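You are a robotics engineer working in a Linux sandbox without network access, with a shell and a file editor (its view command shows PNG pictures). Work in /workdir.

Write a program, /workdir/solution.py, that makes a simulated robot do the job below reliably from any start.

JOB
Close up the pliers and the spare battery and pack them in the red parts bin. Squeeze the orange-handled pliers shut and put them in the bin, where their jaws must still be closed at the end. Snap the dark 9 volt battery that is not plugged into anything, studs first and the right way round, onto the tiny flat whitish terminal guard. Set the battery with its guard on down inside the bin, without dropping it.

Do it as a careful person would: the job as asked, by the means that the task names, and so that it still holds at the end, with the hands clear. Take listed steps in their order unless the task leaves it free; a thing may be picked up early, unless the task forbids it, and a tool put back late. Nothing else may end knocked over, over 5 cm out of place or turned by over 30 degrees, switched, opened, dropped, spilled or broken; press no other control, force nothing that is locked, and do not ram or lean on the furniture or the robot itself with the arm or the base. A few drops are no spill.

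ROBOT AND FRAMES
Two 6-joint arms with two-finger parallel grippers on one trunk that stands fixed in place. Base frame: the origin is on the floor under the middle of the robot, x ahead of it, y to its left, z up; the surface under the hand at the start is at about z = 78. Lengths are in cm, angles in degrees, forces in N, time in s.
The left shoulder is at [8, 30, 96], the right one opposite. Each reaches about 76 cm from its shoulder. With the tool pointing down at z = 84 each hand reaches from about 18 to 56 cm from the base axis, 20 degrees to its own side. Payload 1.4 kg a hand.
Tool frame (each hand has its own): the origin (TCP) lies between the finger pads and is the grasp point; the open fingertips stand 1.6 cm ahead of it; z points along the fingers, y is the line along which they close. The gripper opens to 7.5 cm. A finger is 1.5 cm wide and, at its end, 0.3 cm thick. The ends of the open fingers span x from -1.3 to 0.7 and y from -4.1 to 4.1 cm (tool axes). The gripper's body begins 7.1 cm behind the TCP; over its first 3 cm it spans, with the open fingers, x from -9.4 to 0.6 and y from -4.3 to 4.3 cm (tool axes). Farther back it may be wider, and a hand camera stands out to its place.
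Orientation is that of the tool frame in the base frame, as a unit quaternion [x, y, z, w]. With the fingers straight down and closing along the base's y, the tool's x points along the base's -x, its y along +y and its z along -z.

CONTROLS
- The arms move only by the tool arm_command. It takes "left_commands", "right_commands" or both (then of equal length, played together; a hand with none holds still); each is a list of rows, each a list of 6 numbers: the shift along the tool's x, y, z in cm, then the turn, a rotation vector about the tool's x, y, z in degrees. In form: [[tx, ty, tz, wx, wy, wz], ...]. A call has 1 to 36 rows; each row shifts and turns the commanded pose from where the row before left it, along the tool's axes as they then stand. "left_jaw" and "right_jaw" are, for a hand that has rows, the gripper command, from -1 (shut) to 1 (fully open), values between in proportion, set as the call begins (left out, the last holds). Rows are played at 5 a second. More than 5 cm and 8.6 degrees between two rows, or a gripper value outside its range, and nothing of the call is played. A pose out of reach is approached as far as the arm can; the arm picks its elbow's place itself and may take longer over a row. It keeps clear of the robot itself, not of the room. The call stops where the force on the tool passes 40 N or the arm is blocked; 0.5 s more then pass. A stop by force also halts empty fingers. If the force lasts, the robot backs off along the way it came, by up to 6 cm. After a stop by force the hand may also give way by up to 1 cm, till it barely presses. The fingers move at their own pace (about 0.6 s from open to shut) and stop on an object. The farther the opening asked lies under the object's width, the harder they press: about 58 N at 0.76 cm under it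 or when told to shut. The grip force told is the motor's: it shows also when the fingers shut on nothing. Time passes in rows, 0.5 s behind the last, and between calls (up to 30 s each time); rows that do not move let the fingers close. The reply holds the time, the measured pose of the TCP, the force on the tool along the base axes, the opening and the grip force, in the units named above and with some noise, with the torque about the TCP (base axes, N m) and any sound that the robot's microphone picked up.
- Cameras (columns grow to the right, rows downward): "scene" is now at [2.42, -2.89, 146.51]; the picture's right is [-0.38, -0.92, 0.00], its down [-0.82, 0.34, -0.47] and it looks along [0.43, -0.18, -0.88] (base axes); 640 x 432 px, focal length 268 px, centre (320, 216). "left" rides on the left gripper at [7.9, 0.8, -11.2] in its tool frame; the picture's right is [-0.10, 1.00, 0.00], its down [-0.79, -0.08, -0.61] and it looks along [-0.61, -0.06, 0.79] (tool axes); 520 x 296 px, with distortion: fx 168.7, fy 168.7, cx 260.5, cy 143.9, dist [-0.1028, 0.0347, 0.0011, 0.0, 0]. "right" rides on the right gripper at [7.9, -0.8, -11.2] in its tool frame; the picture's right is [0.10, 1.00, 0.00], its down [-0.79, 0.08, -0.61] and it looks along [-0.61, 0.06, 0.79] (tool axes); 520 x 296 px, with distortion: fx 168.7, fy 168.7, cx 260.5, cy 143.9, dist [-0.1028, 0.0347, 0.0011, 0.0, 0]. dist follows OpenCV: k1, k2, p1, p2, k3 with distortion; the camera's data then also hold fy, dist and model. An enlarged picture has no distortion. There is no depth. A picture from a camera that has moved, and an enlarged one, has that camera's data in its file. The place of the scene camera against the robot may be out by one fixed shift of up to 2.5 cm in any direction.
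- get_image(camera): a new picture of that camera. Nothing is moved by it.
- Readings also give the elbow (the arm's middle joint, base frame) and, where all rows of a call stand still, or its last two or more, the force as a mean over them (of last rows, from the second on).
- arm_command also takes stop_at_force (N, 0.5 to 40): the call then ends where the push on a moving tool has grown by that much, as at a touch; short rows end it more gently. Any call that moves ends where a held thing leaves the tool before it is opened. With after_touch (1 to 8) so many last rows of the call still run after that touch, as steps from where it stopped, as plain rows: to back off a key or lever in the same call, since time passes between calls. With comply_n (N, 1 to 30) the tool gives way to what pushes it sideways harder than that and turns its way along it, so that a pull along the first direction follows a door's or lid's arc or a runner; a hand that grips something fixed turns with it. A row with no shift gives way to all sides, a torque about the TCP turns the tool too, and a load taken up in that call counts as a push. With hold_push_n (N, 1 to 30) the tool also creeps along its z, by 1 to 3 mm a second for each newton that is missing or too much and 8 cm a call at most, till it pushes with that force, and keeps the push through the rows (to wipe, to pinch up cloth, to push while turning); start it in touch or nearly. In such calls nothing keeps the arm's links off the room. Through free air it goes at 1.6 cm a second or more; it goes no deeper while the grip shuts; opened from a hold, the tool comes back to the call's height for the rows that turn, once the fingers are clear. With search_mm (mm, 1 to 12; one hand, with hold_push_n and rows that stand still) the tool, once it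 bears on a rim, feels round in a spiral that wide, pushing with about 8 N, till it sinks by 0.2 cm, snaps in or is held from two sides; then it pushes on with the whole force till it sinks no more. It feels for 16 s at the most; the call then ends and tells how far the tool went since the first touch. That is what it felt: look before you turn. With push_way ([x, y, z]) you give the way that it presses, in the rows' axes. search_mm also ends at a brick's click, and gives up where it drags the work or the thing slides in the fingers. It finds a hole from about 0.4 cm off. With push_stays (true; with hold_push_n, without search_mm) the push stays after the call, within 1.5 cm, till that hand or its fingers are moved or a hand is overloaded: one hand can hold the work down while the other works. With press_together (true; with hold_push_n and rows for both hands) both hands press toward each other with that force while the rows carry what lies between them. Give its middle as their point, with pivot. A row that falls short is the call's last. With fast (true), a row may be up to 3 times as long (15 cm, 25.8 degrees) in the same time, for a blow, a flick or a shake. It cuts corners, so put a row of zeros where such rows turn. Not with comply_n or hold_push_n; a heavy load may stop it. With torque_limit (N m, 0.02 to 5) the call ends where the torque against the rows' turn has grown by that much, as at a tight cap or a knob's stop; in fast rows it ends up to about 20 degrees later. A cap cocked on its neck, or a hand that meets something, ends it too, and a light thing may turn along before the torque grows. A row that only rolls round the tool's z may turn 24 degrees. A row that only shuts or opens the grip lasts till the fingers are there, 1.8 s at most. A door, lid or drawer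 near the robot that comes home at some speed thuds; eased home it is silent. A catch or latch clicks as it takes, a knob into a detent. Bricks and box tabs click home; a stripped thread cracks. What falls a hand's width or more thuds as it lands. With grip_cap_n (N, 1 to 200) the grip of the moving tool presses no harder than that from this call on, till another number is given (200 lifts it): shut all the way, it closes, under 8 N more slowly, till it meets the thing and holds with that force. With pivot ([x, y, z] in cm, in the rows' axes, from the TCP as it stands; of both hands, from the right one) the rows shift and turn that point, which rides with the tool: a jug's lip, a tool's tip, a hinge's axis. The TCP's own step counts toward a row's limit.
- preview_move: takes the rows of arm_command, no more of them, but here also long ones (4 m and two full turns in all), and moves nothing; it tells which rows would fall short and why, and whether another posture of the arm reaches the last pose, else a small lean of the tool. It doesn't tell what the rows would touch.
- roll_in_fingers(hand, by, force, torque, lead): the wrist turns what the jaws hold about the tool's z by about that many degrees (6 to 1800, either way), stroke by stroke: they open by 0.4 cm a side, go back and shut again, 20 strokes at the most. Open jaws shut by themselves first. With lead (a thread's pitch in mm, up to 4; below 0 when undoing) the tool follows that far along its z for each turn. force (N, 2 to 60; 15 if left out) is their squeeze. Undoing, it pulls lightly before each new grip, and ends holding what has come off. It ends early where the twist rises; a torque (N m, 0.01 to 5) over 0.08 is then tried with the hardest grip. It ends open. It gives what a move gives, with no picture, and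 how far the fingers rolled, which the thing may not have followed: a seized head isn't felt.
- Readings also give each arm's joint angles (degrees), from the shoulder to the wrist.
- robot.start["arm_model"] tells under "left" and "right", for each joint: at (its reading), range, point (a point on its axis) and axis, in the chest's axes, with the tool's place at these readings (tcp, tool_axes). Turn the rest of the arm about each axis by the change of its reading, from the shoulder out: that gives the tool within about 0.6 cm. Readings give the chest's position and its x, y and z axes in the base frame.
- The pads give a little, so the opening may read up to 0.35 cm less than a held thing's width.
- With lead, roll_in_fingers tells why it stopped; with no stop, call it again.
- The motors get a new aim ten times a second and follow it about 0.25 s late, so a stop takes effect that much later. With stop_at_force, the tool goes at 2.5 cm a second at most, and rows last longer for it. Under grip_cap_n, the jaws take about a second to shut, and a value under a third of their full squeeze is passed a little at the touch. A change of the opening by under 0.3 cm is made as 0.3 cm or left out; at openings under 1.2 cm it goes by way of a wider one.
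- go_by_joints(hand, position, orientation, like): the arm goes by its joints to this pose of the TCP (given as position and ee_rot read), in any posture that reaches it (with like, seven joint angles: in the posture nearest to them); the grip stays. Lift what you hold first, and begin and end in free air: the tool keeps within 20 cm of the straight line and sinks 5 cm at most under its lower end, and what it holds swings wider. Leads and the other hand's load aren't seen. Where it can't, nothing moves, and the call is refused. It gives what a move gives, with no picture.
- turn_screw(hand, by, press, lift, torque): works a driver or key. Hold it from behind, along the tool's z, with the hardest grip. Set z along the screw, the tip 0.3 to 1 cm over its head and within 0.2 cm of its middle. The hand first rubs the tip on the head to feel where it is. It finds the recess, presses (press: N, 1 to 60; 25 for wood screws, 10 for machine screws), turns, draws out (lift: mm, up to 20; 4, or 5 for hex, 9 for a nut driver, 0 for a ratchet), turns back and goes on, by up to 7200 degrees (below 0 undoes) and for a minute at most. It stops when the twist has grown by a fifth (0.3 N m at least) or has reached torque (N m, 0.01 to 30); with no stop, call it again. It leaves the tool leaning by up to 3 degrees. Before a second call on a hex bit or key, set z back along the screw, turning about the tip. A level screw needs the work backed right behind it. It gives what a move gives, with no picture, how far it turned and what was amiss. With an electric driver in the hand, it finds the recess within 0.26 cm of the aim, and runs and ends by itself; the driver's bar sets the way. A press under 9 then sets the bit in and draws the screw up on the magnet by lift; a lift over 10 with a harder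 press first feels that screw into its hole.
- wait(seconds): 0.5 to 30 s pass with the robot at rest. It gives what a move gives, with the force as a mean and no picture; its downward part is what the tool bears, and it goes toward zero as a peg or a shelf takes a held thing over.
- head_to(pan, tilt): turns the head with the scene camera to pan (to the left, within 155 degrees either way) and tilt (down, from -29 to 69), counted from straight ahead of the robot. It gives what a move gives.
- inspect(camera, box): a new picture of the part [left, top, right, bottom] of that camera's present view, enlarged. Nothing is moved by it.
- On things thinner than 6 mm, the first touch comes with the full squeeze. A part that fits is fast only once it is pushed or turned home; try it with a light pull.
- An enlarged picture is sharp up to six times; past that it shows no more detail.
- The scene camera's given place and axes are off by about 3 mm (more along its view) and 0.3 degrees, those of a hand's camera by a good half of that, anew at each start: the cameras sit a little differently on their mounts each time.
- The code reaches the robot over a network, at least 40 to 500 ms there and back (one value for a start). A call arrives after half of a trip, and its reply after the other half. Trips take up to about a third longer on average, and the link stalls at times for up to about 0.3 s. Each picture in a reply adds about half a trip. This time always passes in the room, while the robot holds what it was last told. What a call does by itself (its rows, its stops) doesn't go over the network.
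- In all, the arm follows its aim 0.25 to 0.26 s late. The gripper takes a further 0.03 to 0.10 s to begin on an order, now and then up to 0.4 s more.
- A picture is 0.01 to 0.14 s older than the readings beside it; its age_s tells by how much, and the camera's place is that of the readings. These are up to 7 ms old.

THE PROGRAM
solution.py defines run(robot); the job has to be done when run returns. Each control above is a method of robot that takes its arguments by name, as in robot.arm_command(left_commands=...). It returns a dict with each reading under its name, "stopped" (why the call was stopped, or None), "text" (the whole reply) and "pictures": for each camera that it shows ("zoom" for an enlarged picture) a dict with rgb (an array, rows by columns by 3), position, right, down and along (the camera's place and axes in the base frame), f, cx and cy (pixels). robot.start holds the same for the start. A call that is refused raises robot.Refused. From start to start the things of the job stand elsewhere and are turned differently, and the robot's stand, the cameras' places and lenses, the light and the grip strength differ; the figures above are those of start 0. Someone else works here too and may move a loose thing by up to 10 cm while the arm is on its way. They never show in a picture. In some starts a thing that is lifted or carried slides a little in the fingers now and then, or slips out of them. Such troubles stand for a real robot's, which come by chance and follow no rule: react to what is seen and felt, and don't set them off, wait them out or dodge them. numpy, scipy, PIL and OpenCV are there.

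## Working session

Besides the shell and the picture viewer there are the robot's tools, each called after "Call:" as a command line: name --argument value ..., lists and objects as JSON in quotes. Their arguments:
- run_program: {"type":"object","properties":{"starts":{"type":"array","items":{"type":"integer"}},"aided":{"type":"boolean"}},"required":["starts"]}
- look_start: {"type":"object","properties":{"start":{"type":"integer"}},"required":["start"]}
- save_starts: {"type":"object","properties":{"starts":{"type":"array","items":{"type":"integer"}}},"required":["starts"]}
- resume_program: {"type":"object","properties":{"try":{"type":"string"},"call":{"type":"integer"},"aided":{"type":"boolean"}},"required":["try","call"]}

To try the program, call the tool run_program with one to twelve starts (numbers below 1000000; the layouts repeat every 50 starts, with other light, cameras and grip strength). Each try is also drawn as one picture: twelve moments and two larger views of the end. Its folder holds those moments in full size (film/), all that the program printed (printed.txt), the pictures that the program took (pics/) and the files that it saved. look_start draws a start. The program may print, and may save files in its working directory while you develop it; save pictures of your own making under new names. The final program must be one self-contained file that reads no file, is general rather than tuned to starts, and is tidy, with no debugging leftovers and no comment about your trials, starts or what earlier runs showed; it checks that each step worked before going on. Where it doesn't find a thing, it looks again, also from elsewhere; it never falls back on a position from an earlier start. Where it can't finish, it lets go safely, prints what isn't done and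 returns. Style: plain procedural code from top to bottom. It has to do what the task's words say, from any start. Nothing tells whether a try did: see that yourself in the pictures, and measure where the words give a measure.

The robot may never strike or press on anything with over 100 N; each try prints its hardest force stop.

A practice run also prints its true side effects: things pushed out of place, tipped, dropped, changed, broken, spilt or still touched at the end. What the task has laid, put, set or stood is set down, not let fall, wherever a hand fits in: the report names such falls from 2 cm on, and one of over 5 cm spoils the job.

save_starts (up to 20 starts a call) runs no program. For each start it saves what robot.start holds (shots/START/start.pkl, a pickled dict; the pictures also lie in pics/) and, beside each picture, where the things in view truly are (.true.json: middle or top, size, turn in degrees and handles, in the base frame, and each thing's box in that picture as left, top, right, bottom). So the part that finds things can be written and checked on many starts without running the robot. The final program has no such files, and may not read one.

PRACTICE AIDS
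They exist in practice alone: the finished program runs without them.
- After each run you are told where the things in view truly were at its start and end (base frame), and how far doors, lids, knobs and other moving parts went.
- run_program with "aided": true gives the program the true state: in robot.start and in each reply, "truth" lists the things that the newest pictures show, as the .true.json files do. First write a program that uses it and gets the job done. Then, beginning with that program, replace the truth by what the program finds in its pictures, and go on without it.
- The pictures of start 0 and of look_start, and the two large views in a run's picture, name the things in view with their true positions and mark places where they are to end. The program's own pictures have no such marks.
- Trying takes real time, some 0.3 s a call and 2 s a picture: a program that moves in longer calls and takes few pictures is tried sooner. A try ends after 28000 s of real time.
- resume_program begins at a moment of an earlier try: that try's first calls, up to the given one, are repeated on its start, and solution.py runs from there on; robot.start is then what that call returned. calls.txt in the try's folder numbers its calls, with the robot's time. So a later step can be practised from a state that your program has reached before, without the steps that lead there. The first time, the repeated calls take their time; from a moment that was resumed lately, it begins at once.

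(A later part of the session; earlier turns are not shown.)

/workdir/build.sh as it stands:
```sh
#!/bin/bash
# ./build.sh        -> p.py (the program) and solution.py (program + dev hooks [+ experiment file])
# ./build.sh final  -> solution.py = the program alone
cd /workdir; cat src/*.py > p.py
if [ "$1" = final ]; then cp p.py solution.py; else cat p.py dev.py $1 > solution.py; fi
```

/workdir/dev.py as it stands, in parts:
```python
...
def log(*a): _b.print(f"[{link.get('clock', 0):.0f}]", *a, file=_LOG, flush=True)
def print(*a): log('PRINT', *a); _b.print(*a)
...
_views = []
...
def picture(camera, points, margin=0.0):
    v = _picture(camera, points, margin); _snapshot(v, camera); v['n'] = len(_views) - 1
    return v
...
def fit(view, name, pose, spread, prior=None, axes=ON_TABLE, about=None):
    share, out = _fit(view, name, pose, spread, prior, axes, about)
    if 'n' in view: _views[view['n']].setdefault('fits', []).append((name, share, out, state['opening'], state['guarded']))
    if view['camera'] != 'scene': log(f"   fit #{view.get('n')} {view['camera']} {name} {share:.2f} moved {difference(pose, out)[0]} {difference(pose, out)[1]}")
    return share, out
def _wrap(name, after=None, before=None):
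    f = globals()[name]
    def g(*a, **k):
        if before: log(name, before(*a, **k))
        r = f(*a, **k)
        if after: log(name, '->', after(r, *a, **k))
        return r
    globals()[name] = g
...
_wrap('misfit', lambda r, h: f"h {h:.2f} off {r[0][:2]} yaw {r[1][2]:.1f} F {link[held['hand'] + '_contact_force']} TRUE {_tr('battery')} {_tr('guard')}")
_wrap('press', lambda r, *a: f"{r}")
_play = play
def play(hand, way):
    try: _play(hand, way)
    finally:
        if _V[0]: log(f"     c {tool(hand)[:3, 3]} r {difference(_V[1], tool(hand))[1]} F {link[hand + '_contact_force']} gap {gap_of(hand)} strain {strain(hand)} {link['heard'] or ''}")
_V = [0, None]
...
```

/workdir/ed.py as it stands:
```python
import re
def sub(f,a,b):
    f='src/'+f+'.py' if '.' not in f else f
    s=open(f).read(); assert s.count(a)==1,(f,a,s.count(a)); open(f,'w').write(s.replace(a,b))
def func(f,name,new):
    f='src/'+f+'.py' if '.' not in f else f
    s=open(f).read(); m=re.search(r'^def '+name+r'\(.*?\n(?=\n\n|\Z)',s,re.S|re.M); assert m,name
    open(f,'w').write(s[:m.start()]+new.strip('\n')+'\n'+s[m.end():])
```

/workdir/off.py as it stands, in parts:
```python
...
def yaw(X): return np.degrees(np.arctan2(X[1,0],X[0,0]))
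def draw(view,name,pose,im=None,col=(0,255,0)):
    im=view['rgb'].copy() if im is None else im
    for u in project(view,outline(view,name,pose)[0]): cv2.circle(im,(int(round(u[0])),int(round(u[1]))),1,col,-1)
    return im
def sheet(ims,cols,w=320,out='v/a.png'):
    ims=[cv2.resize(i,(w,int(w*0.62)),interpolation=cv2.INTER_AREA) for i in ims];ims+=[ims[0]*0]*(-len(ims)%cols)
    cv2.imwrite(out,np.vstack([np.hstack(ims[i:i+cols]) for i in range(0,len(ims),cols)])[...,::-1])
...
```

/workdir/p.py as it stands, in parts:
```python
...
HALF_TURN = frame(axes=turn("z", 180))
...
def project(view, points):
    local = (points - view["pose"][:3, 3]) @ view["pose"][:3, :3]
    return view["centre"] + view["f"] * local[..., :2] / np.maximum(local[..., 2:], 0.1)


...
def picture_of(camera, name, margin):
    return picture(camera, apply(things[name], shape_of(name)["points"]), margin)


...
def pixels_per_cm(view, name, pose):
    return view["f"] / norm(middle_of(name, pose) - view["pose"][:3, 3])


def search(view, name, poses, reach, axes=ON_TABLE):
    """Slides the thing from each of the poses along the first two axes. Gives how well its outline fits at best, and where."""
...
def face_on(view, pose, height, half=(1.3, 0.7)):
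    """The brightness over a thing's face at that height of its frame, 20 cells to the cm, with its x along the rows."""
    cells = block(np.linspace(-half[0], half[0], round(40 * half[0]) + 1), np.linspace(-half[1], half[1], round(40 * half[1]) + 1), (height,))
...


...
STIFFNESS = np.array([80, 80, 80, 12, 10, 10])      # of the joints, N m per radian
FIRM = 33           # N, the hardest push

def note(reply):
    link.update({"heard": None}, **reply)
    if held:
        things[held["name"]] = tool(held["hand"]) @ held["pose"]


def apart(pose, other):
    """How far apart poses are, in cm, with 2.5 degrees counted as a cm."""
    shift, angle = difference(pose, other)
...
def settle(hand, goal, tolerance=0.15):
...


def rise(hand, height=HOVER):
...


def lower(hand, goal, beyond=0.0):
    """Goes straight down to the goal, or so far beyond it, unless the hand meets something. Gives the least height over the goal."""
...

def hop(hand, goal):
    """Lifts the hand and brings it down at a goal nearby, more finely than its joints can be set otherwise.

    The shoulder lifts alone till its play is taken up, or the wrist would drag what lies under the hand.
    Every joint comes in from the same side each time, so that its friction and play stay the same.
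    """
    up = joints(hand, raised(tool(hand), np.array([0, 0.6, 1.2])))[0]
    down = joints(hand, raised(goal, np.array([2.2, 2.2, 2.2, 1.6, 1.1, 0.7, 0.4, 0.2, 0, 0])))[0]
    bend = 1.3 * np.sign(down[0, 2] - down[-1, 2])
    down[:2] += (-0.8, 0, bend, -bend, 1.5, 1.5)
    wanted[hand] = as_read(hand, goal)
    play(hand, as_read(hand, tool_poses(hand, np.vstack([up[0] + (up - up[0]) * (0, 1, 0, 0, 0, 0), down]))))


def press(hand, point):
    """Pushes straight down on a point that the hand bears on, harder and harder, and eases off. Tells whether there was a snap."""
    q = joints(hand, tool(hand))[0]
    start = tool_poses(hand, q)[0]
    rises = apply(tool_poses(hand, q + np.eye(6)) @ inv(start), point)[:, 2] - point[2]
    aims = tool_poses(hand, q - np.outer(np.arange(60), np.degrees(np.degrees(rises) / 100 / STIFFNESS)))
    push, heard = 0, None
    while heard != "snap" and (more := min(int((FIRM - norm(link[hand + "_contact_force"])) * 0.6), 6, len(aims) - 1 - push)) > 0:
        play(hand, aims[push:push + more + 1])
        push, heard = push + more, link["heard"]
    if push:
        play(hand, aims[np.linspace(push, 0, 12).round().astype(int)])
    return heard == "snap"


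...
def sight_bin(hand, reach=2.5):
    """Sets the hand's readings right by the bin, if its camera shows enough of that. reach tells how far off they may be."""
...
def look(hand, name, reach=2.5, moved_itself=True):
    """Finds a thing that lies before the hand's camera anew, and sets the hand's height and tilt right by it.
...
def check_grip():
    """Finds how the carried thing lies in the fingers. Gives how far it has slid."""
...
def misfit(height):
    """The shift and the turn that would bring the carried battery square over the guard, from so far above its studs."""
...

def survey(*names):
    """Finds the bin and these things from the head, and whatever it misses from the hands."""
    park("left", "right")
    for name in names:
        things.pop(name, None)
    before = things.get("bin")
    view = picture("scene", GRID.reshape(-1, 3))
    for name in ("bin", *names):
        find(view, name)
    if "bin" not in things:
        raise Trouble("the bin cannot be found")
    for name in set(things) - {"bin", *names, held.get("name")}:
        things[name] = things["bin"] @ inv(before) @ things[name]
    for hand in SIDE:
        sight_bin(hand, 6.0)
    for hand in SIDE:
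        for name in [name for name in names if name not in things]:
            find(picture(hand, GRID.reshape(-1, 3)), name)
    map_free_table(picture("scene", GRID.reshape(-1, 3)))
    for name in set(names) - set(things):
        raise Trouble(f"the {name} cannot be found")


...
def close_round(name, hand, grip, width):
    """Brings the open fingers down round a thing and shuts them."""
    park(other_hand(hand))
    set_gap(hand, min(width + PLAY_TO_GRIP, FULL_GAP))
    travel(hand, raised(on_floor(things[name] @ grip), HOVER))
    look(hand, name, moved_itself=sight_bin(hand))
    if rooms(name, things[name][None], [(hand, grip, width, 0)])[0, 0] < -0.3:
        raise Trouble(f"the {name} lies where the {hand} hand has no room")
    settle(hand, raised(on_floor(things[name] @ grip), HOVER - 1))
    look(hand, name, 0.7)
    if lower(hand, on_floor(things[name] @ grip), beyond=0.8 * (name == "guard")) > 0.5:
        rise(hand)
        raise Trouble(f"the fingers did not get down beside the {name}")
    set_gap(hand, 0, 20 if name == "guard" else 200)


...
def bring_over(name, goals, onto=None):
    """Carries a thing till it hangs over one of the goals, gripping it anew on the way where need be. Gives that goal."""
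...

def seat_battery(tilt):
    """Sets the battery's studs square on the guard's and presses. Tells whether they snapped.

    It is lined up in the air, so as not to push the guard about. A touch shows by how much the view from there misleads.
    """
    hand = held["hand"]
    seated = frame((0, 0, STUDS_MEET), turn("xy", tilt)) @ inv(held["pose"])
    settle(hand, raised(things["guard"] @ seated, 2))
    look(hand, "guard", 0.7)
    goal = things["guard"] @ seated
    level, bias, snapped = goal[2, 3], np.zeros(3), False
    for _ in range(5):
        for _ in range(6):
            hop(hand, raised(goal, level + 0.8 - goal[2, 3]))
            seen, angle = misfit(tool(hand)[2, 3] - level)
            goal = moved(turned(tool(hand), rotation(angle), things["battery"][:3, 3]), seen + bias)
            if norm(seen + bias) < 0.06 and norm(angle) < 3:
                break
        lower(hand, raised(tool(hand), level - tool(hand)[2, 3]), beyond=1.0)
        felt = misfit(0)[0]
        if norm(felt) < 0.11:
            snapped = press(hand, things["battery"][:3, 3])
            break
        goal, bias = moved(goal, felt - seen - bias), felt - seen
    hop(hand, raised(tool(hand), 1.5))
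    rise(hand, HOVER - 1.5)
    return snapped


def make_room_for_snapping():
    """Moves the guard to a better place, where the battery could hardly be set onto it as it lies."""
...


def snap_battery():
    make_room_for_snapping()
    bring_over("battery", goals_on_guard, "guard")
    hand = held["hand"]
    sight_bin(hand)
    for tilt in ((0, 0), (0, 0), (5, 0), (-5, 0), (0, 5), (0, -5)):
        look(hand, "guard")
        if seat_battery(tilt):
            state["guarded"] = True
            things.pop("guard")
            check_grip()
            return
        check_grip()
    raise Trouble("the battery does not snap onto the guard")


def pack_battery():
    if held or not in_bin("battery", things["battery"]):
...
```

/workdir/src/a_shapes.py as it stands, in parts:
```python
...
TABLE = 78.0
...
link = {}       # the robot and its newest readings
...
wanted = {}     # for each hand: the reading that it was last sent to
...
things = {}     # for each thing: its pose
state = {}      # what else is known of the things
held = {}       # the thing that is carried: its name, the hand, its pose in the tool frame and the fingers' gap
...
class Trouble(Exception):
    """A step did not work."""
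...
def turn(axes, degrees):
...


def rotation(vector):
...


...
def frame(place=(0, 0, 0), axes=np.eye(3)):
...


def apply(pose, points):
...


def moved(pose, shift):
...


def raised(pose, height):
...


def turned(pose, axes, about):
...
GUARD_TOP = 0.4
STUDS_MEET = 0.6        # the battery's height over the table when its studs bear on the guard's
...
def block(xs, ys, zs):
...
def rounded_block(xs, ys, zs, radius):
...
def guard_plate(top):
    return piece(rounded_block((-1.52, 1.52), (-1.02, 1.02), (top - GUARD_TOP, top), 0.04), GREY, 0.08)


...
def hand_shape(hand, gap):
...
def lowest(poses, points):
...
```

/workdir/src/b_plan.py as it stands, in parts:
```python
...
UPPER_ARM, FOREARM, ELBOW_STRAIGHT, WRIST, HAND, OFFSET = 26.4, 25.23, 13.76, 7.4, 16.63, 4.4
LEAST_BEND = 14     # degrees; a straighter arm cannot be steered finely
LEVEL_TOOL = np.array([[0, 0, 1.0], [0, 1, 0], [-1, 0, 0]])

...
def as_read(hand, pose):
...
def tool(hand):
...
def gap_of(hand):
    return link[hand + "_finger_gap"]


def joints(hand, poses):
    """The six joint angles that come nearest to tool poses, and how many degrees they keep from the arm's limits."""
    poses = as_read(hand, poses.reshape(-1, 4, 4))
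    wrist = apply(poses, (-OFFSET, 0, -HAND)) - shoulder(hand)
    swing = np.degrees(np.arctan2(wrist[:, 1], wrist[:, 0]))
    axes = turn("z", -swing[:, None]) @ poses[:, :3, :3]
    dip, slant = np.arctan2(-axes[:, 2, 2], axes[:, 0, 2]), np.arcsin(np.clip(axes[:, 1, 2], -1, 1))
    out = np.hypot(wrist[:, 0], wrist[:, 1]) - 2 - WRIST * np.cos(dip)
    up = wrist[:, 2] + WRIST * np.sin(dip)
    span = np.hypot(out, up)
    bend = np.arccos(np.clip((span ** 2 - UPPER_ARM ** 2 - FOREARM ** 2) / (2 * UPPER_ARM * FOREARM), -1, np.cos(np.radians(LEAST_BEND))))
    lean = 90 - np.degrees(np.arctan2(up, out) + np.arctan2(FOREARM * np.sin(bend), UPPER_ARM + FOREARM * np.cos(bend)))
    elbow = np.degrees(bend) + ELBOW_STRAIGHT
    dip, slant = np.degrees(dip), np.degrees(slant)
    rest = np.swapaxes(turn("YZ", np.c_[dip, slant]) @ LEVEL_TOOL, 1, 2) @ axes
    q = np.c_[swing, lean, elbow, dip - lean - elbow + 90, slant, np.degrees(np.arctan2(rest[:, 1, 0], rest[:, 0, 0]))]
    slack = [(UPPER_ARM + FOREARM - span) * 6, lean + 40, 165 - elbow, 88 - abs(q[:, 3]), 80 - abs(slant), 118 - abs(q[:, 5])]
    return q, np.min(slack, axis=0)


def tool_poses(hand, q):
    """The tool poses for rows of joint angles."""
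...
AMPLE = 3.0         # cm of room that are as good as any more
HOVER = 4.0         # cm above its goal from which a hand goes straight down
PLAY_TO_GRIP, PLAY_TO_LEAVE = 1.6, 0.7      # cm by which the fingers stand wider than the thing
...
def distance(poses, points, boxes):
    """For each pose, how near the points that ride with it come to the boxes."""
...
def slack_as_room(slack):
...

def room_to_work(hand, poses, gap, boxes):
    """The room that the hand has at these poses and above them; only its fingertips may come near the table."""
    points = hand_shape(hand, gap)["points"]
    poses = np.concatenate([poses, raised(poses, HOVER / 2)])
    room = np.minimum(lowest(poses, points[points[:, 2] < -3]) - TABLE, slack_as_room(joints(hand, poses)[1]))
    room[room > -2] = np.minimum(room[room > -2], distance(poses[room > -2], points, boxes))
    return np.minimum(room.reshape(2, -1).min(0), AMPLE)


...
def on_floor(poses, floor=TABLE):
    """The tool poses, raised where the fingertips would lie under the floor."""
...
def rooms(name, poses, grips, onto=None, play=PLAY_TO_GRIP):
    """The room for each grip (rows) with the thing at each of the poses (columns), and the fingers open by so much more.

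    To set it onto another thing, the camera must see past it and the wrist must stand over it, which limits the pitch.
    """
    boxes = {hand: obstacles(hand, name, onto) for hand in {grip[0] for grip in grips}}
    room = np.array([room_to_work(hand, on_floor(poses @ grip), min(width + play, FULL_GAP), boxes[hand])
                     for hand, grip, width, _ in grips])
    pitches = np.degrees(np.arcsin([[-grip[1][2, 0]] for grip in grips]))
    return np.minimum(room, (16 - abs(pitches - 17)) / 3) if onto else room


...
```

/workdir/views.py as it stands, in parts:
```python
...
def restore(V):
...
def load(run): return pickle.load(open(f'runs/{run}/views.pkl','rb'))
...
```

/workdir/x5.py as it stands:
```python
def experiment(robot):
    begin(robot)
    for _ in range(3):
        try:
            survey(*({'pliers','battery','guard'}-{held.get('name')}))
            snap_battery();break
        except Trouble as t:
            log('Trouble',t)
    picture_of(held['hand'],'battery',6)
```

View /workdir/v/a.png

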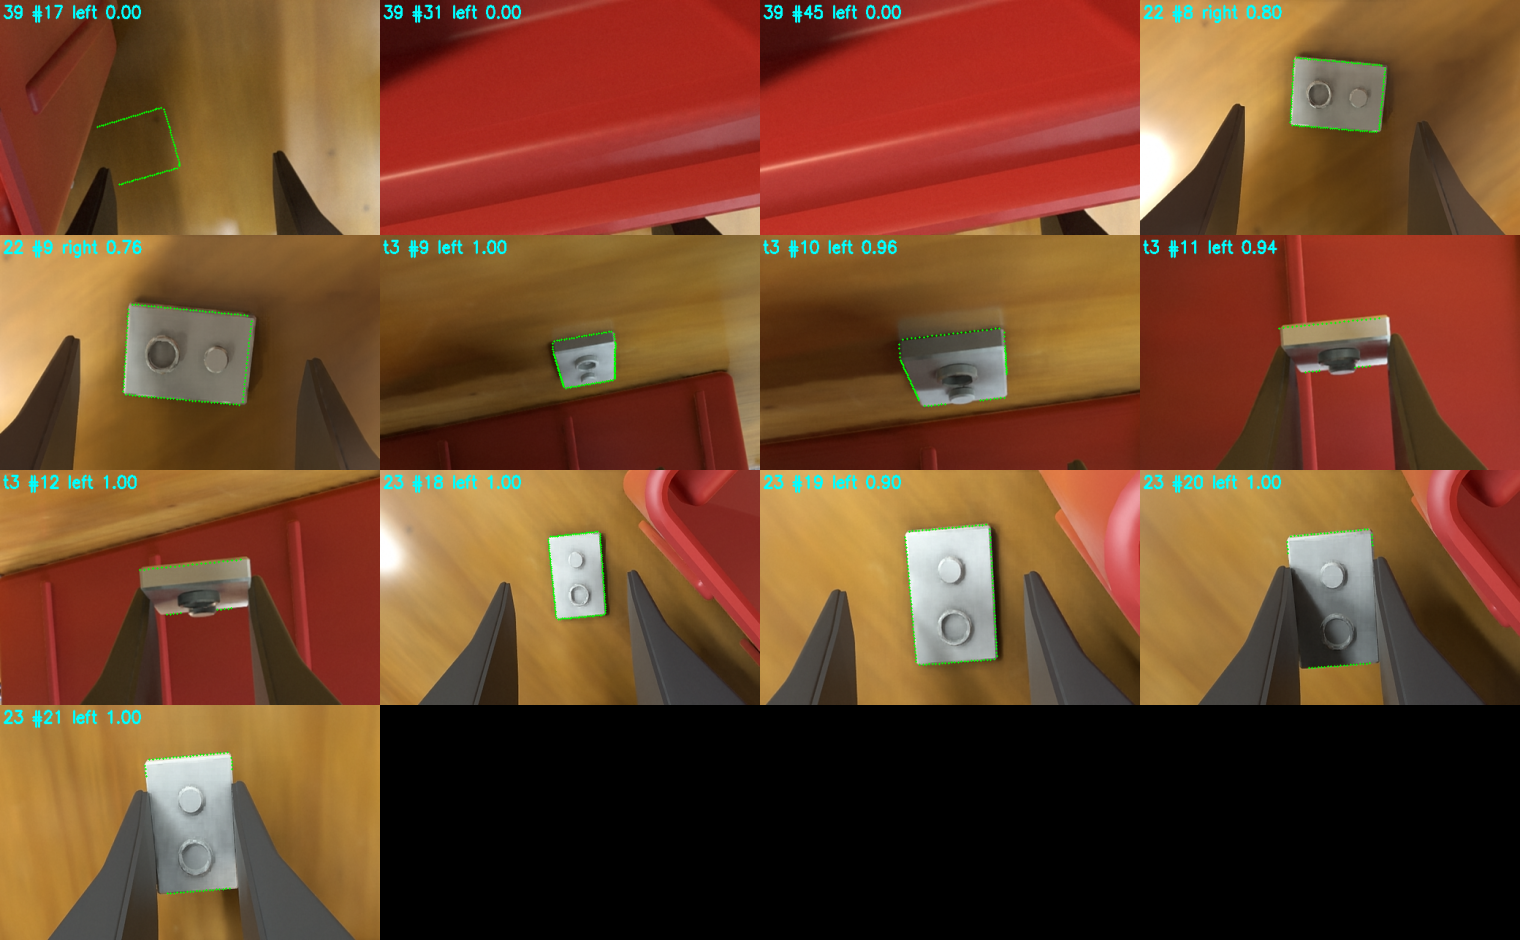

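```bash
cd /workdir && python3 - <<'E'
import os;os.chdir('/workdir')
from ed import *
sub('a_shapes','rounded_block((-1.52, 1.52), (-1.02, 1.02), (top','rounded_block((-1.51, 1.51), (-1.01, 1.01), (top')
sub('b_plan','''    slack = [(UPPER_ARM + FOREARM - span) * 6, lean + 40, 165 - elbow, 88 - abs(q[:, 3]), 80 - abs(slant), 118 - abs(q[:, 5])]''',
'''    slack = [(UPPER_ARM + FOREARM - span) * 6, (wrist[:, 0] - TRUNK) * 4, lean + 40, 165 - elbow,
             88 - abs(q[:, 3]), 80 - abs(slant), 118 - abs(q[:, 5])]''')
sub('b_plan','''LEVEL_TOOL =''','''TRUNK = 12          # cm ahead of the shoulders that the wrist has to stay
LEVEL_TOOL =''')
func('b_plan','room_to_work','''
def room_to_work(hand, poses, gap, boxes, seeing):
    """The room that the hand has at these poses and above them; only its fingertips may come near the table.

    Where it has to see what it does, the line from its camera to its fingertips needs room too.
    """
    points = hand_shape(hand, gap)["points"]
    poses = np.concatenate([poses, raised(poses, HOVER / 2)])
    room = np.minimum(lowest(poses, points[points[:, 2] < -3]) - TABLE, slack_as_room(joints(hand, poses)[1]))
    room[room > -2] = np.minimum(room[room > -2], distance(poses[room > -2], points, boxes))
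    if seeing:
        room[room > -2] = np.minimum(room[room > -2], 2 * distance(poses[room > -2], np.linspace((8, 0, -11), (0, 0, 1), 25), boxes))
    return np.minimum(room.reshape(2, -1).min(0), AMPLE)
''')
sub('b_plan','''FULL_GAP), boxes[hand])
''','''FULL_GAP), boxes[hand], onto or play == PLAY_TO_GRIP)
''')
func('d_motion','note','''
def note(reply):
    link.update(reply)
    if held:
        things[held["name"]] = tool(held["hand"]) @ held["pose"]
    if "snap" in str(reply.get("heard")) and held.get("name") == "battery":
        state["guarded"] = True
''')
func('d_motion','hop','''
def hop(hand, goal):
    """Lifts the hand and brings it down at a goal nearby, more finely than its joints can be set otherwise.

    The shoulder lifts alone till its play is taken up, or the wrist would drag what lies under the hand. All joints
    then come in from one side and stop short; with their friction and play taken up, they follow the rest exactly.
    """
    up = joints(hand, raised(tool(hand), np.array([0, 0.6, 1.2])))[0]
    q, above = joints(hand, raised(goal, np.array([0, 2.2])))[0]
    bend = np.copysign(max(2 - abs(above[2] - q[2]), 0), above[2] - q[2])
    back = above - q + (-0.8, 0, bend, -bend, 1.6, 1.6)
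    way = np.vstack([up[0] + (up - up[0]) * (0, 1, 0, 0, 0, 0), q + np.outer((1, 1, 0.8, 0.6, 0.45, 0.35, 0.28, 0.25), back)])
    wanted[hand] = as_read(hand, goal)
    play(hand, as_read(hand, tool_poses(hand, way)))
    play(hand, as_read(hand, tool_poses(hand, q + np.outer((1, 0.75, 0.5, 0.3, 0.15, 0.05, 0), joints(hand, tool(hand))[0] - q))))
''')
func('d_motion','press','''
def press(hand, point):
    """Pushes straight down on a point that the hand bears on, harder and harder till the guard snaps on, and eases off."""
    q = joints(hand, tool(hand))[0]
    start = tool_poses(hand, q)[0]
    rises = apply(tool_poses(hand, q + np.eye(6)) @ inv(start), point)[:, 2] - point[2]
    aims = tool_poses(hand, q - np.outer(np.arange(60), np.degrees(np.degrees(rises) / 100 / STIFFNESS)))
    push = 0
    while not state["guarded"] and (more := min(int((FIRM - norm(link[hand + "_contact_force"])) * 0.6), 6, len(aims) - 1 - push)) > 0:
        play(hand, aims[push:push + more + 1])
        push += more
    if push:
        play(hand, aims[np.linspace(push, 0, 12).round().astype(int)])
''')
sub('e_look','''def survey(''','''def check_guard():
    """Looks whether the guard hangs under the lifted battery or still lies on the table; a snap that was heard counts too."""
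    view = picture(held["hand"], np.array([things[name][:3, 3] for name in ("battery", "guard")]), 2.5)
    heard, state["guarded"] = state["guarded"], False
    lying = fit(view, "guard", search(view, "guard", [things["guard"]], 1.0)[1], (0.5, 0.5, 0.3, 0.2, 0.2, 5))[0]
    hanging = fit(view, "guard", things["battery"] @ frame((0, 0, -GUARD_TOP)), (0.15, 0.15, 0.1, 1, 1, 2))[0]
    state["guarded"] = bool(hanging + 0.6 * heard > lying + 0.5)


def survey(''')
func('f_job','seat_battery','''
def seat_battery(tilt):
    """Sets the battery's studs square on the guard's, presses and lifts it again.

    It is lined up in the air, so as not to push the guard about. A touch shows by how much the view from there misleads.
    """
    hand = held["hand"]
    seated = frame((0, 0, STUDS_MEET), turn("xy", tilt)) @ inv(held["pose"])
    settle(hand, raised(things["guard"] @ seated, 2))
    look(hand, "guard", 0.7)
    goal = things["guard"] @ seated
    level, bias, clear = goal[2, 3], np.zeros(3), 0.8
    for _ in range(4):
        for _ in range(4):
            hop(hand, raised(goal, level + clear - goal[2, 3]))
            seen, angle = misfit(tool(hand)[2, 3] - level)
            goal = moved(turned(tool(hand), rotation(angle), things["battery"][:3, 3]), seen + bias)
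            if norm(seen + bias) < 0.06 and norm(angle) < 3:
                break
        clear = 0.7 + lower(hand, raised(tool(hand), level - tool(hand)[2, 3]), beyond=1.0)
        if state["guarded"] or norm(felt := misfit(0)[0]) < 0.12:
            press(hand, things["battery"][:3, 3])
            break
        goal, bias = moved(goal, felt - seen - bias), felt - seen
    hop(hand, raised(tool(hand), 1.5))
    rise(hand, HOVER - 1.5)
''')
func('f_job','snap_battery','''
def snap_battery():
    if state["guarded"]:
        return
    make_room_for_snapping()
    bring_over("battery", goals_on_guard, "guard")
    sight_bin(held["hand"])
    for tilt in ((0, 0), (0, 0), (5, 0), (-5, 0), (0, 5), (0, -5)):
        look(held["hand"], "guard")
        seat_battery(tilt)
        check_grip()
        check_guard()
        if state["guarded"]:
            del things["guard"]
            return
    raise Trouble("the battery does not snap onto the guard")
''')
sub('f_job','''    if lower(hand, on_floor(things[name] @ grip), beyond=0.8 * (name == "guard")) > 0.5:''','''    beyond = 0.8 if name == "guard" else 0
    if lower(hand, on_floor(things[name] @ grip), beyond) > 0.5 + beyond:''')
sub('dev.py',"{link['heard'] or ''}","")
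sub('dev.py',"_wrap('press', lambda r, *a: f\"{r}\")","_wrap('press', lambda r, *a: f\"{state['guarded']}\")\n_wrap('check_guard', lambda r: f\"{state['guarded']} {[(f[0], round(f[1], 2)) for f in _views[-1]['fits']]}\")")
sub('x5.py',"    picture_of(held['hand'],'battery',6)\n","")
E
./build.sh x5.py; cat > t15.py <<'E'
from views import *
import glob
ims=[]
for run in sorted(sum([glob.glob(f'runs/{r}*') for r in sys.argv[1].split(',')],[])):
  run=run[5:]
  for i,V in enumerate(load(run)):
    if V['held'].get('name')=='battery' and V['tag'] not in ('scene',V['held']['hand']) and V['link'][V['tag']+'_finger_gap']<2:
        v=restore(V);im=v['rgb'].copy();draw(v,'battery',things['battery'],im)
        u=project(v,apply(things['battery'],(0.635,0,0)));cv2.circle(im,tuple(u.astype(int)),6,(255,0,0),2)
        cv2.putText(im,f"{run} #{i}",(4,22),0,0.7,(0,255,255),2);ims.append(im)
sheet(ims,4,390)
E
python3 t15.py 020,021
```

```text
(no output)
```

View /workdir/v/a.png

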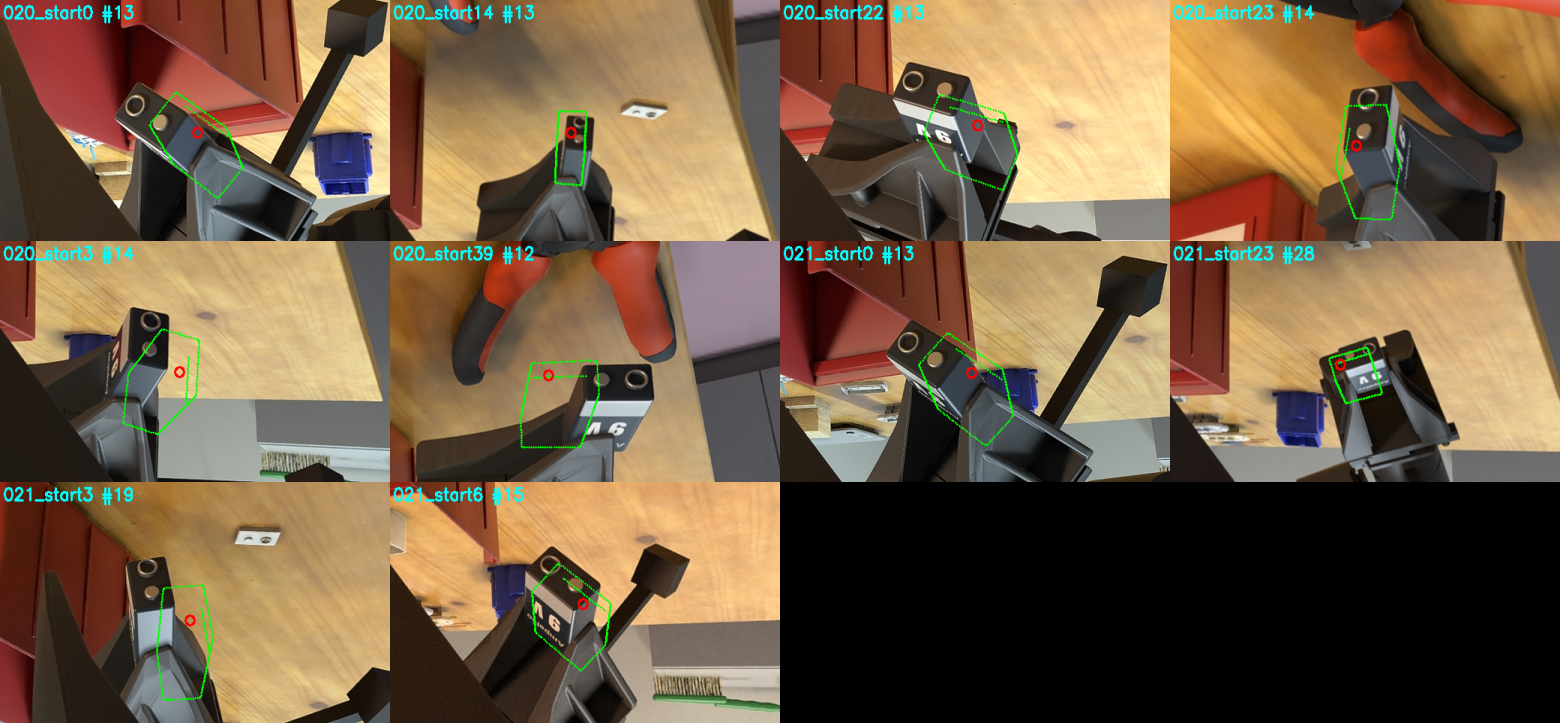

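Call:
run_program --starts '[7,6,22,29,39,3]' --aided true

```text
start 7: the program ran to its end; ended at 106 s after 94 calls; force stops 0; side effects: battery guard/cap is still touched; picture: runs/022_start7/film.png
truly, at the start (base frame, cm): pliers handle middle [33.9, -15.1, 78.9], turned to 30.0 degrees (shut 0.0, open 30.0); orange combination pliers middle [39.0, -17.2, 78.9], turned -106.0 degrees; battery terminal guard middle [44.0, 10.8, 78.3], turned -63.0 degrees; spare 9 volt battery middle [53.0, 20.0, 80.3], turned -90.0 degrees; short red wire middle [59.5, -26.6, 78.2], turned -116.0 degrees; red parts bin middle [55.0, -7.0, 84.2], turned 0.0 degrees; cream surface socket middle [69.9, 30.8, 80.0], turned -84.0 degrees; light blue cable middle [72.6, -35.9, 78.8]; white cable middle [75.4, -40.0, 79.2]; clear-handled screwdriver middle [73.4, -5.5, 78.8], turned 17.0 degrees; tall blue housing middle [61.5, 63.5, 81.2], turned -104.0 degrees; white triple switch middle [71.9, 4.1, 79.2], turned -93.0 degrees; dark blue cable middle [80.2, -41.0, 78.3]; white switch first rocker middle [73.9, 4.0, 80.4], turned to -7.0 degrees (shut -7.0, open 7.0)
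truly, at the end (base frame, cm): pliers handle middle [33.9, -15.1, 78.9], turned to 30.0 degrees (shut 0.0, open 30.0); orange combination pliers middle [39.0, -17.2, 78.9], turned -106.0 degrees; battery terminal guard middle [43.7, 10.8, 81.7], turned -63.0 degrees; spare 9 volt battery middle [43.7, 10.8, 84.1], turned -62.0 degrees; red parts bin middle [55.0, -7.0, 84.2], turned 0.0 degrees; white triple switch middle [71.9, 4.1, 79.2], turned -93.0 degrees; white switch first rocker middle [73.9, 4.0, 80.4], turned to -7.0 degrees (shut -7.0, open 7.0); clear-handled screwdriver middle [73.4, -5.5, 78.8], turned 17.0 degrees; single-stripped blue lead middle [76.2, -3.0, 78.2], turned 179.0 degrees; light blue cable middle [72.6, -35.9, 78.8]; white cable middle [75.4, -40.0, 79.2]
truly, parts that move: pliers handle turns from 0 (shut) to 30 (open) degrees: 30 at the start, 30 to 30 on the way, 30 at the end; white switch first rocker turns from -7 (shut) to 7 (open) degrees: -7 at the start, -7 to -7 on the way, -7 at the end; white switch third rocker turns from -7 (shut) to 7 (open) degrees: 7 at the start, 7 to 7 on the way, 7 at the end; white switch second rocker turns from -7 (shut) to 7 (open) degrees: 7 at the start, 7 to 7 on the way, 7 at the end

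start 6: the program ran to its end; ended at 98 s after 84 calls; force stops 0; side effects: battery guard/cap is still touched; picture: runs/022_start6/film.png
truly, at the start (base frame, cm): pliers handle middle [32.9, -31.6, 78.9], turned to 30.0 degrees (shut 0.0, open 30.0); orange combination pliers middle [38.0, -33.5, 78.9], turned -104.0 degrees; battery terminal guard middle [26.3, 9.6, 78.3], turned -159.0 degrees; short red wire middle [54.5, -31.6, 78.2], turned -116.0 degrees; spare 9 volt battery middle [48.0, 15.0, 80.3], turned -90.0 degrees; red parts bin middle [50.0, -9.5, 84.2], turned 178.0 degrees; cream surface socket middle [64.9, 25.8, 80.0], turned -84.0 degrees; light blue cable middle [67.6, -40.9, 78.8]; clear-handled screwdriver middle [68.4, -10.5, 78.8], turned 17.0 degrees; tall blue housing middle [56.5, 58.5, 81.2], turned -104.0 degrees; white cable middle [70.4, -45.0, 79.2]; single-stripped blue lead middle [71.2, -8.0, 78.2], turned 179.0 degrees; white switch third rocker middle [65.0, -0.8, 80.4], turned to 7.0 degrees (shut -7.0, open 7.0); dark blue cable middle [75.2, -46.0, 78.3]; white switch second rocker middle [66.9, -0.9, 80.4], turned to 7.0 degrees (shut -7.0, open 7.0); white triple switch middle [66.9, -0.9, 79.2], turned -93.0 degrees
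truly, at the end (base frame, cm): pliers handle middle [32.9, -31.6, 78.9], turned to 30.0 degrees (shut 0.0, open 30.0); orange combination pliers middle [38.0, -33.5, 78.9], turned -104.0 degrees; battery terminal guard middle [26.3, 9.6, 82.2], turned -160.0 degrees; spare 9 volt battery middle [26.3, 9.6, 84.6], turned -159.0 degrees; short red wire middle [54.5, -31.6, 78.2], turned -116.0 degrees; red parts bin middle [50.0, -9.5, 84.2], turned 178.0 degrees; light blue cable middle [67.6, -40.9, 78.8]; white cable middle [70.4, -45.0, 79.2]; white switch third rocker middle [65.0, -0.8, 80.4], turned to 7.0 degrees (shut -7.0, open 7.0); cream surface socket middle [64.9, 25.8, 80.0], turned -84.0 degrees; white switch second rocker middle [66.9, -0.9, 80.4], turned to 7.0 degrees (shut -7.0, open 7.0); white triple switch middle [66.9, -0.9, 79.2], turned -93.0 degrees; clear-handled screwdriver middle [68.4, -10.5, 78.8], turned 17.0 degrees; white switch first rocker middle [68.9, -1.0, 80.4], turned to -7.0 degrees (shut -7.0, open 7.0); dark blue cable middle [75.2, -46.0, 78.3]
truly, parts that move: pliers handle turns from 0 (shut) to 30 (open) degrees: 30 at the start, 30 to 30 on the way, 30 at the end; white switch third rocker turns from -7 (shut) to 7 (open) degrees: 7 at the start, 7 to 7 on the way, 7 at the end; white switch second rocker turns from -7 (shut) to 7 (open) degrees: 7 at the start, 7 to 7 on the way, 7 at the end; white switch first rocker turns from -7 (shut) to 7 (open) degrees: -7 at the start, -7 to -7 on the way, -7 at the end

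start 22: the program ran to its end; ended at 859 s after 654 calls; force stops 0; side effects: battery guard/cap is still touched; picture: runs/022_start22/film.png
truly, at the start (base frame, cm): pliers handle middle [32.0, -14.5, 78.9], turned to 30.0 degrees (shut 0.0, open 30.0); orange combination pliers middle [37.4, -15.5, 78.9], turned -95.0 degrees; battery terminal guard middle [43.0, 4.3, 78.3], turned 51.0 degrees; spare 9 volt battery middle [53.0, 20.0, 80.3], turned -90.0 degrees; short red wire middle [59.5, -26.6, 78.2], turned -116.0 degrees; red parts bin middle [55.0, -7.0, 84.2], turned 0.0 degrees; cream surface socket middle [69.9, 30.8, 80.0], turned -84.0 degrees; light blue cable middle [72.6, -35.9, 78.8]; white cable middle [75.4, -40.0, 79.2]; clear-handled screwdriver middle [73.4, -5.5, 78.8], turned 17.0 degrees; tall blue housing middle [61.5, 63.5, 81.2], turned -104.0 degrees; white switch third rocker middle [70.0, 4.2, 80.4], turned to 7.0 degrees (shut -7.0, open 7.0); white switch second rocker middle [71.9, 4.1, 80.4], turned to 7.0 degrees (shut -7.0, open 7.0); white triple switch middle [71.9, 4.1, 79.2], turned -93.0 degrees; dark blue cable middle [80.2, -41.0, 78.3]; white switch first rocker middle [73.9, 4.0, 80.4], turned to -7.0 degrees (shut -7.0, open 7.0)
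truly, at the end (base frame, cm): pliers handle middle [32.0, -14.5, 78.9], turned to 30.0 degrees (shut 0.0, open 30.0); orange combination pliers middle [37.4, -15.5, 78.9], turned -95.0 degrees; battery terminal guard middle [37.4, 7.4, 82.0], turned 76.0 degrees; spare 9 volt battery middle [37.7, 7.4, 84.4], turned 74.0 degrees; red parts bin middle [55.0, -7.0, 84.2], turned 0.0 degrees; white switch third rocker middle [70.0, 4.2, 80.4], turned to 7.0 degrees (shut -7.0, open 7.0); white switch second rocker middle [71.9, 4.1, 80.4], turned to 7.0 degrees (shut -7.0, open 7.0); white triple switch middle [71.9, 4.1, 79.2], turned -93.0 degrees; clear-handled screwdriver middle [73.4, -5.5, 78.8], turned 17.0 degrees; white switch first rocker middle [73.9, 4.0, 80.4], turned to -7.0 degrees (shut -7.0, open 7.0); single-stripped blue lead middle [76.2, -3.0, 78.2], turned 179.0 degrees; cream surface socket middle [69.9, 30.8, 80.0], turned -84.0 degrees; light blue cable middle [72.6, -35.9, 78.8]; white cable middle [75.4, -40.0, 79.2]
truly, parts that move: pliers handle turns from 0 (shut) to 30 (open) degrees: 30 at the start, 30 to 30 on the way, 30 at the end; white switch third rocker turns from -7 (shut) to 7 (open) degrees: 7 at the start, 7 to 7 on the way, 7 at the end; white switch second rocker turns from -7 (shut) to 7 (open) degrees: 7 at the start, 7 to 7 on the way, 7 at the end; white switch first rocker turns from -7 (shut) to 7 (open) degrees: -7 at the start, -7 to -7 on the way, -7 at the end

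start 29: the program ran to its end; ended at 354 s after 267 calls; force stops 0; side effects: battery guard/cap is still touched; picture: runs/022_start29/film.png
truly, at the start (base frame, cm): pliers handle middle [36.1, -11.3, 78.9], turned to 30.0 degrees (shut 0.0, open 30.0); orange combination pliers middle [41.4, -12.5, 78.9], turned -97.0 degrees; battery terminal guard middle [53.8, 11.8, 78.3], turned -54.0 degrees; spare 9 volt battery middle [58.0, 20.0, 80.3], turned -90.0 degrees; short red wire middle [64.5, -26.6, 78.2], turned -116.0 degrees; red parts bin middle [59.1, -4.3, 84.2], turned 10.0 degrees; cream surface socket middle [74.9, 30.8, 80.0], turned -84.0 degrees; light blue cable middle [77.6, -35.9, 78.8]; white cable middle [80.4, -40.0, 79.2]; tall blue housing middle [66.5, 63.5, 81.2], turned -104.0 degrees; white switch third rocker middle [75.0, 4.2, 80.4], turned to 7.0 degrees (shut -7.0, open 7.0)
truly, at the end (base frame, cm): pliers handle middle [36.1, -11.3, 78.9], turned to 30.0 degrees (shut 0.0, open 30.0); orange combination pliers middle [41.4, -12.5, 78.9], turned -97.0 degrees; battery terminal guard middle [48.9, 15.6, 82.1], turned -85.0 degrees; spare 9 volt battery middle [48.9, 15.6, 84.5], turned -85.0 degrees; red parts bin middle [59.1, -4.3, 84.2], turned 10.0 degrees; white switch third rocker middle [75.0, 4.2, 80.4], turned to 7.0 degrees (shut -7.0, open 7.0); white switch second rocker middle [76.9, 4.1, 80.4], turned to 7.0 degrees (shut -7.0, open 7.0); white triple switch middle [76.9, 4.1, 79.2], turned -93.0 degrees; white switch first rocker middle [78.9, 4.0, 80.4], turned to -7.0 degrees (shut -7.0, open 7.0)
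truly, parts that move: pliers handle turns from 0 (shut) to 30 (open) degrees: 30 at the start, 30 to 30 on the way, 30 at the end; white switch third rocker turns from -7 (shut) to 7 (open) degrees: 7 at the start, 7 to 7 on the way, 7 at the end; white switch second rocker turns from -7 (shut) to 7 (open) degrees: 7 at the start, 7 to 7 on the way, 7 at the end; white switch first rocker turns from -7 (shut) to 7 (open) degrees: -7 at the start, -7 to -7 on the way, -7 at the end

start 39: the program ran to its end; ended at 297 s after 231 calls; force stops 0; side effects: battery guard/cap is still touched; picture: runs/022_start39/film.png
truly, at the start (base frame, cm): pliers handle middle [29.7, -6.9, 78.9], turned to 30.0 degrees (shut 0.0, open 30.0); orange combination pliers middle [34.3, -9.7, 78.9], turned -116.0 degrees; battery terminal guard middle [46.1, 12.1, 78.3], turned -6.0 degrees; spare 9 volt battery middle [53.0, 25.0, 80.3], turned -90.0 degrees; short red wire middle [59.5, -21.6, 78.2], turned -116.0 degrees; cream surface socket middle [69.9, 35.8, 80.0], turned -84.0 degrees; red parts bin middle [55.0, -2.0, 84.2], turned 0.0 degrees; light blue cable middle [72.6, -30.9, 78.8]; white cable middle [75.4, -35.0, 79.2]; white triple switch middle [71.9, 9.1, 79.2], turned -93.0 degrees; dark blue cable middle [80.2, -36.0, 78.3]
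truly, at the end (base frame, cm): pliers handle middle [29.7, -6.9, 78.9], turned to 30.0 degrees (shut 0.0, open 30.0); orange combination pliers middle [34.3, -9.7, 78.9], turned -116.0 degrees; battery terminal guard middle [41.2, 16.1, 81.8], turned 149.0 degrees; spare 9 volt battery middle [41.2, 16.2, 84.3], turned 151.0 degrees; red parts bin middle [55.0, -2.0, 84.2], turned 0.0 degrees; white triple switch middle [71.9, 9.1, 79.2], turned -93.0 degrees; cream surface socket middle [69.9, 35.8, 80.0], turned -84.0 degrees; light blue cable middle [72.6, -30.9, 78.8]; white cable middle [75.4, -35.0, 79.2]
truly, parts that move: pliers handle turns from 0 (shut) to 30 (open) degrees: 30 at the start, 30 to 30 on the way, 30 at the end; earth terminal screw turns from 0 (shut) to 540 (open) degrees: 0 at the start, 0 to 0 on the way, 0 at the end; white switch third rocker turns from -7 (shut) to 7 (open) degrees: 7 at the start, 7 to 7 on the way, 7 at the end; white switch second rocker turns from -7 (shut) to 7 (open) degrees: 7 at the start, 7 to 7 on the way, 7 at the end; white switch first rocker turns from -7 (shut) to 7 (open) degrees: -7 at the start, -7 to -7 on the way, -7 at the end

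start 3: the program ran to its end; ended at 211 s after 146 calls; force stops 0; side effects: battery guard/cap is still touched; picture: runs/022_start3/film.png
truly, at the start (base frame, cm): pliers handle middle [31.3, -22.8, 78.9], turned to 30.0 degrees (shut 0.0, open 30.0); orange combination pliers middle [36.8, -23.0, 78.9], turned -86.0 degrees; battery terminal guard middle [48.4, -1.7, 78.3], turned 179.0 degrees; spare 9 volt battery middle [58.0, 15.0, 80.3], turned -90.0 degrees; short red wire middle [64.5, -31.6, 78.2], turned -116.0 degrees; red parts bin middle [59.6, -6.5, 84.2], turned 3.0 degrees; cream surface socket middle [74.9, 25.8, 80.0], turned -84.0 degrees; tall blue housing middle [66.5, 58.5, 81.2], turned -104.0 degrees; light blue cable middle [77.6, -40.9, 78.8]; white cable middle [80.4, -45.0, 79.2]
truly, at the end (base frame, cm): pliers handle middle [31.3, -22.8, 78.9], turned to 30.0 degrees (shut 0.0, open 30.0); orange combination pliers middle [36.8, -23.0, 78.9], turned -86.0 degrees; battery terminal guard middle [41.7, -0.8, 78.3], turned 139.0 degrees; spare 9 volt battery middle [41.6, -1.0, 81.1], turned 153.0 degrees; red parts bin middle [59.6, -6.5, 84.2], turned 3.0 degrees; white switch third rocker middle [75.0, -0.8, 80.4], turned to 7.0 degrees (shut -7.0, open 7.0); white switch second rocker middle [76.9, -0.9, 80.4], turned to 7.0 degrees (shut -7.0, open 7.0); white triple switch middle [76.9, -0.9, 79.2], turned -93.0 degrees; short red wire middle [64.5, -31.6, 78.2], turned -116.0 degrees; white switch first rocker middle [78.9, -1.0, 80.4], turned to -7.0 degrees (shut -7.0, open 7.0); cream surface socket middle [74.9, 25.8, 80.0], turned -84.0 degrees
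truly, parts that move: pliers handle turns from 0 (shut) to 30 (open) degrees: 30 at the start, 30 to 30 on the way, 30 at the end; white switch third rocker turns from -7 (shut) to 7 (open) degrees: 7 at the start, 7 to 7 on the way, 7 at the end; white switch second rocker turns from -7 (shut) to 7 (open) degrees: 7 at the start, 7 to 7 on the way, 7 at the end; white switch first rocker turns from -7 (shut) to 7 (open) degrees: -7 at the start, -7 to -7 on the way, -7 at the end
Traceback (most recent call last):
  File "solution.py", line 1354, in run
    try: (globals().get('experiment') or _run)(_Robot(robot))
         ~~~~~~~~~~~~~~~~~~~~~~~~~~~~~~~~~~~~~^^^^^^^^^^^^^^^
  File "solution.py", line 1365, in experiment
    snap_battery();break
    ~~~~~~~~~~~~^^
  File "solution.py", line 1233, in snap_battery
    seat_battery(tilt)
    ~~~~~~~~~~~~^^^^^^
  File "solution.py", line 1203, in seat_battery
    hop(hand, raised(goal, level + clear - goal[2, 3]))
    ~~~^^^^^^^^^^^^^^^^^^^^^^^^^^^^^^^^^^^^^^^^^^^^^^^^
  File "solution.py", line 927, in hop
    play(hand, as_read(hand, tool_poses(hand, way)))
    ~~~~^^^^^^^^^^^^^^^^^^^^^^^^^^^^^^^^^^^^^^^^^^^^
  File "solution.py", line 1339, in play
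    try: _play(hand, way)
         ~~~~~^^^^^^^^^^^
  File "solution.py", line 858, in play
    note(link["robot"].arm_command(**{hand + "_commands": np.c_[steps[:, :3, 3], rotation_vector(steps[:, :3, :3])].tolist()}))
         ~~~~~~~~~~~~~~~~~~~~~~~~~^^^^^^^^^^^^^^^^^^^^^^^^^^^^^^^^^^^^^^^^^^^^^^^^^^^^^^^^^^^^^^^^^^^^^^^^^^^^^^^^^^^^^^^^^^^^
  File "solution.py", line 1295, in call
    t = _time.time(); r = s.see(getattr(s.r, k)(**kw)); _N[0] += 1
                                ~~~~~~~~~~~~~~~^^^^^^
Refused: row 3 steps farther than a row can; nothing moved
```

```bash
cd /workdir && cat > t25.py <<'E'
from views import *
import glob
np.set_printoptions(precision=2)
def pattern(r0=0.3,r1=0.42,r2=0.28):
    cells=block(np.linspace(-1.2,1.2,49),np.linspace(-0.65,0.65,27),(0,)).reshape(49,27,3)
    ring,stud=(norm(cells-(x,0,0),axis=2) for x in (-0.635,0.635))
    return cv2.GaussianBlur((((ring>r0)&(ring<r1))|(stud<r2)).astype('f4'),(0,0),1)
ims=[];R=[]
for run in sorted(glob.glob('runs/02*')):
  run=run[5:]
  for i,V in enumerate(load(run)):
    if V['held'].get('name')=='battery' and V['tag'] not in ('scene',V['held']['hand']) and V['link'][V['tag']+'_finger_gap']<2:
        v=restore(V);face=face_on(v,things['battery'],0.05,(4.5,4.5))
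        out=[]
        for f in (face,np.sqrt(face)):
          for P in (pattern(),pattern(0.27,0.4,0.27)):
            M=[cv2.matchTemplate(f,np.ascontiguousarray(p_),cv2.TM_CCOEFF_NORMED) for p_ in (P,P[::-1])]
            out.append([m.max() for m in M])
        k=np.unravel_index(M[0].argmax(),M[0].shape)
        print(run,np.array(out).ravel(),f"{pixels_per_cm(v,'battery',things['battery']):.0f}")
        ims.append(cv2.resize(np.dstack([face[k[0]:k[0]+49,k[1]:k[1]+27].T.astype('u1')]*3),(196,108)))
sheet(ims,8,196)
E
python3 t25.py; cat > t26.py <<'E'
from views import *
import glob
np.set_printoptions(precision=2)
out=[]
for run in sorted(glob.glob('runs/01[6-9]*')+glob.glob('runs/02*')):
  run=run[5:]
  try:Vs=load(run)
  except Exception: continue
  for i,V in enumerate(Vs):
    g=[f for f in V.get('fits',[]) if f[0]=='guard']
    T=V['T'].get('battery terminal guard')
    if g and V['tag']=='scene' and T and max(f[1] for f in g)>0.6:
        v=restore(V);X=max(g,key=lambda f:f[1])[2]
        if np.cos(np.radians(yaw(X)-T['yaw']))<0:X=X@HALF_TURN
        face=face_on(v,X,GUARD_TOP+0.1);shade=np.maximum(np.median(face)-face,0)**2;n=len(face)//2
        gr=np.hypot(*np.gradient(cv2.GaussianBlur(face,(0,0),1)))
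        f2=face_on(v,X,GUARD_TOP+0.1,(1.15,0.55));n2=len(f2)//2;lap=abs(cv2.Laplacian(cv2.GaussianBlur(f2,(0,0),1),-1))
        out.append([shade[n:].sum()/shade[:n].sum(),gr[n:].sum()/gr[:n].sum(),(gr[n:]**2).sum()/(gr[:n]**2).sum(),lap[n2:].sum()/lap[:n2].sum(),(lap[n2:]**2).sum()/(lap[:n2]**2).sum()])
out=np.log(out);print(len(out),'min',np.exp(out.min(0)),'med',np.exp(np.median(out,0)),'mean/sd',out.mean(0)/out.std(0))
E
python3 t26.py
```

```text
020_start0 [0.8  0.73 0.72 0.72 0.78 0.72 0.7  0.7 ] 29
020_start14 [0.58 0.46 0.58 0.45 0.63 0.47 0.61 0.46] 18
020_start22 [0.78 0.39 0.72 0.42 0.79 0.39 0.72 0.42] 29
020_start23 [0.7  0.47 0.66 0.44 0.72 0.49 0.67 0.46] 29
020_start3 [0.64 0.45 0.62 0.44 0.66 0.45 0.63 0.43] 26
020_start39 [0.82 0.42 0.78 0.45 0.84 0.41 0.79 0.43] 25
021_start0 [0.73 0.7  0.65 0.69 0.72 0.69 0.64 0.68] 28
021_start23 [0.87 0.38 0.82 0.4  0.86 0.37 0.81 0.39] 16
021_start3 [0.7  0.38 0.65 0.38 0.7  0.38 0.65 0.38] 29
021_start6 [0.78 0.42 0.75 0.42 0.81 0.39 0.78 0.4 ] 27
022_start22 [0.61 0.54 0.6  0.53 0.63 0.55 0.61 0.53] 26
022_start29 [0.89 0.42 0.83 0.42 0.88 0.42 0.82 0.42] 18
022_start3 [0.74 0.36 0.68 0.36 0.75 0.36 0.69 0.36] 30
022_start39 [0.56 0.37 0.54 0.36 0.6  0.37 0.58 0.36] 29
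022_start6 [0.52 0.5  0.5  0.5  0.56 0.52 0.54 0.51] 26
022_start7 [0.76 0.35 0.71 0.35 0.77 0.37 0.72 0.36] 16
56 min [2.64 1.55 1.6  1.66 1.58] med [3.82 1.8  2.37 2.06 2.73] mean/sd [7.91 6.73 5.22 7.9  5.91]
```

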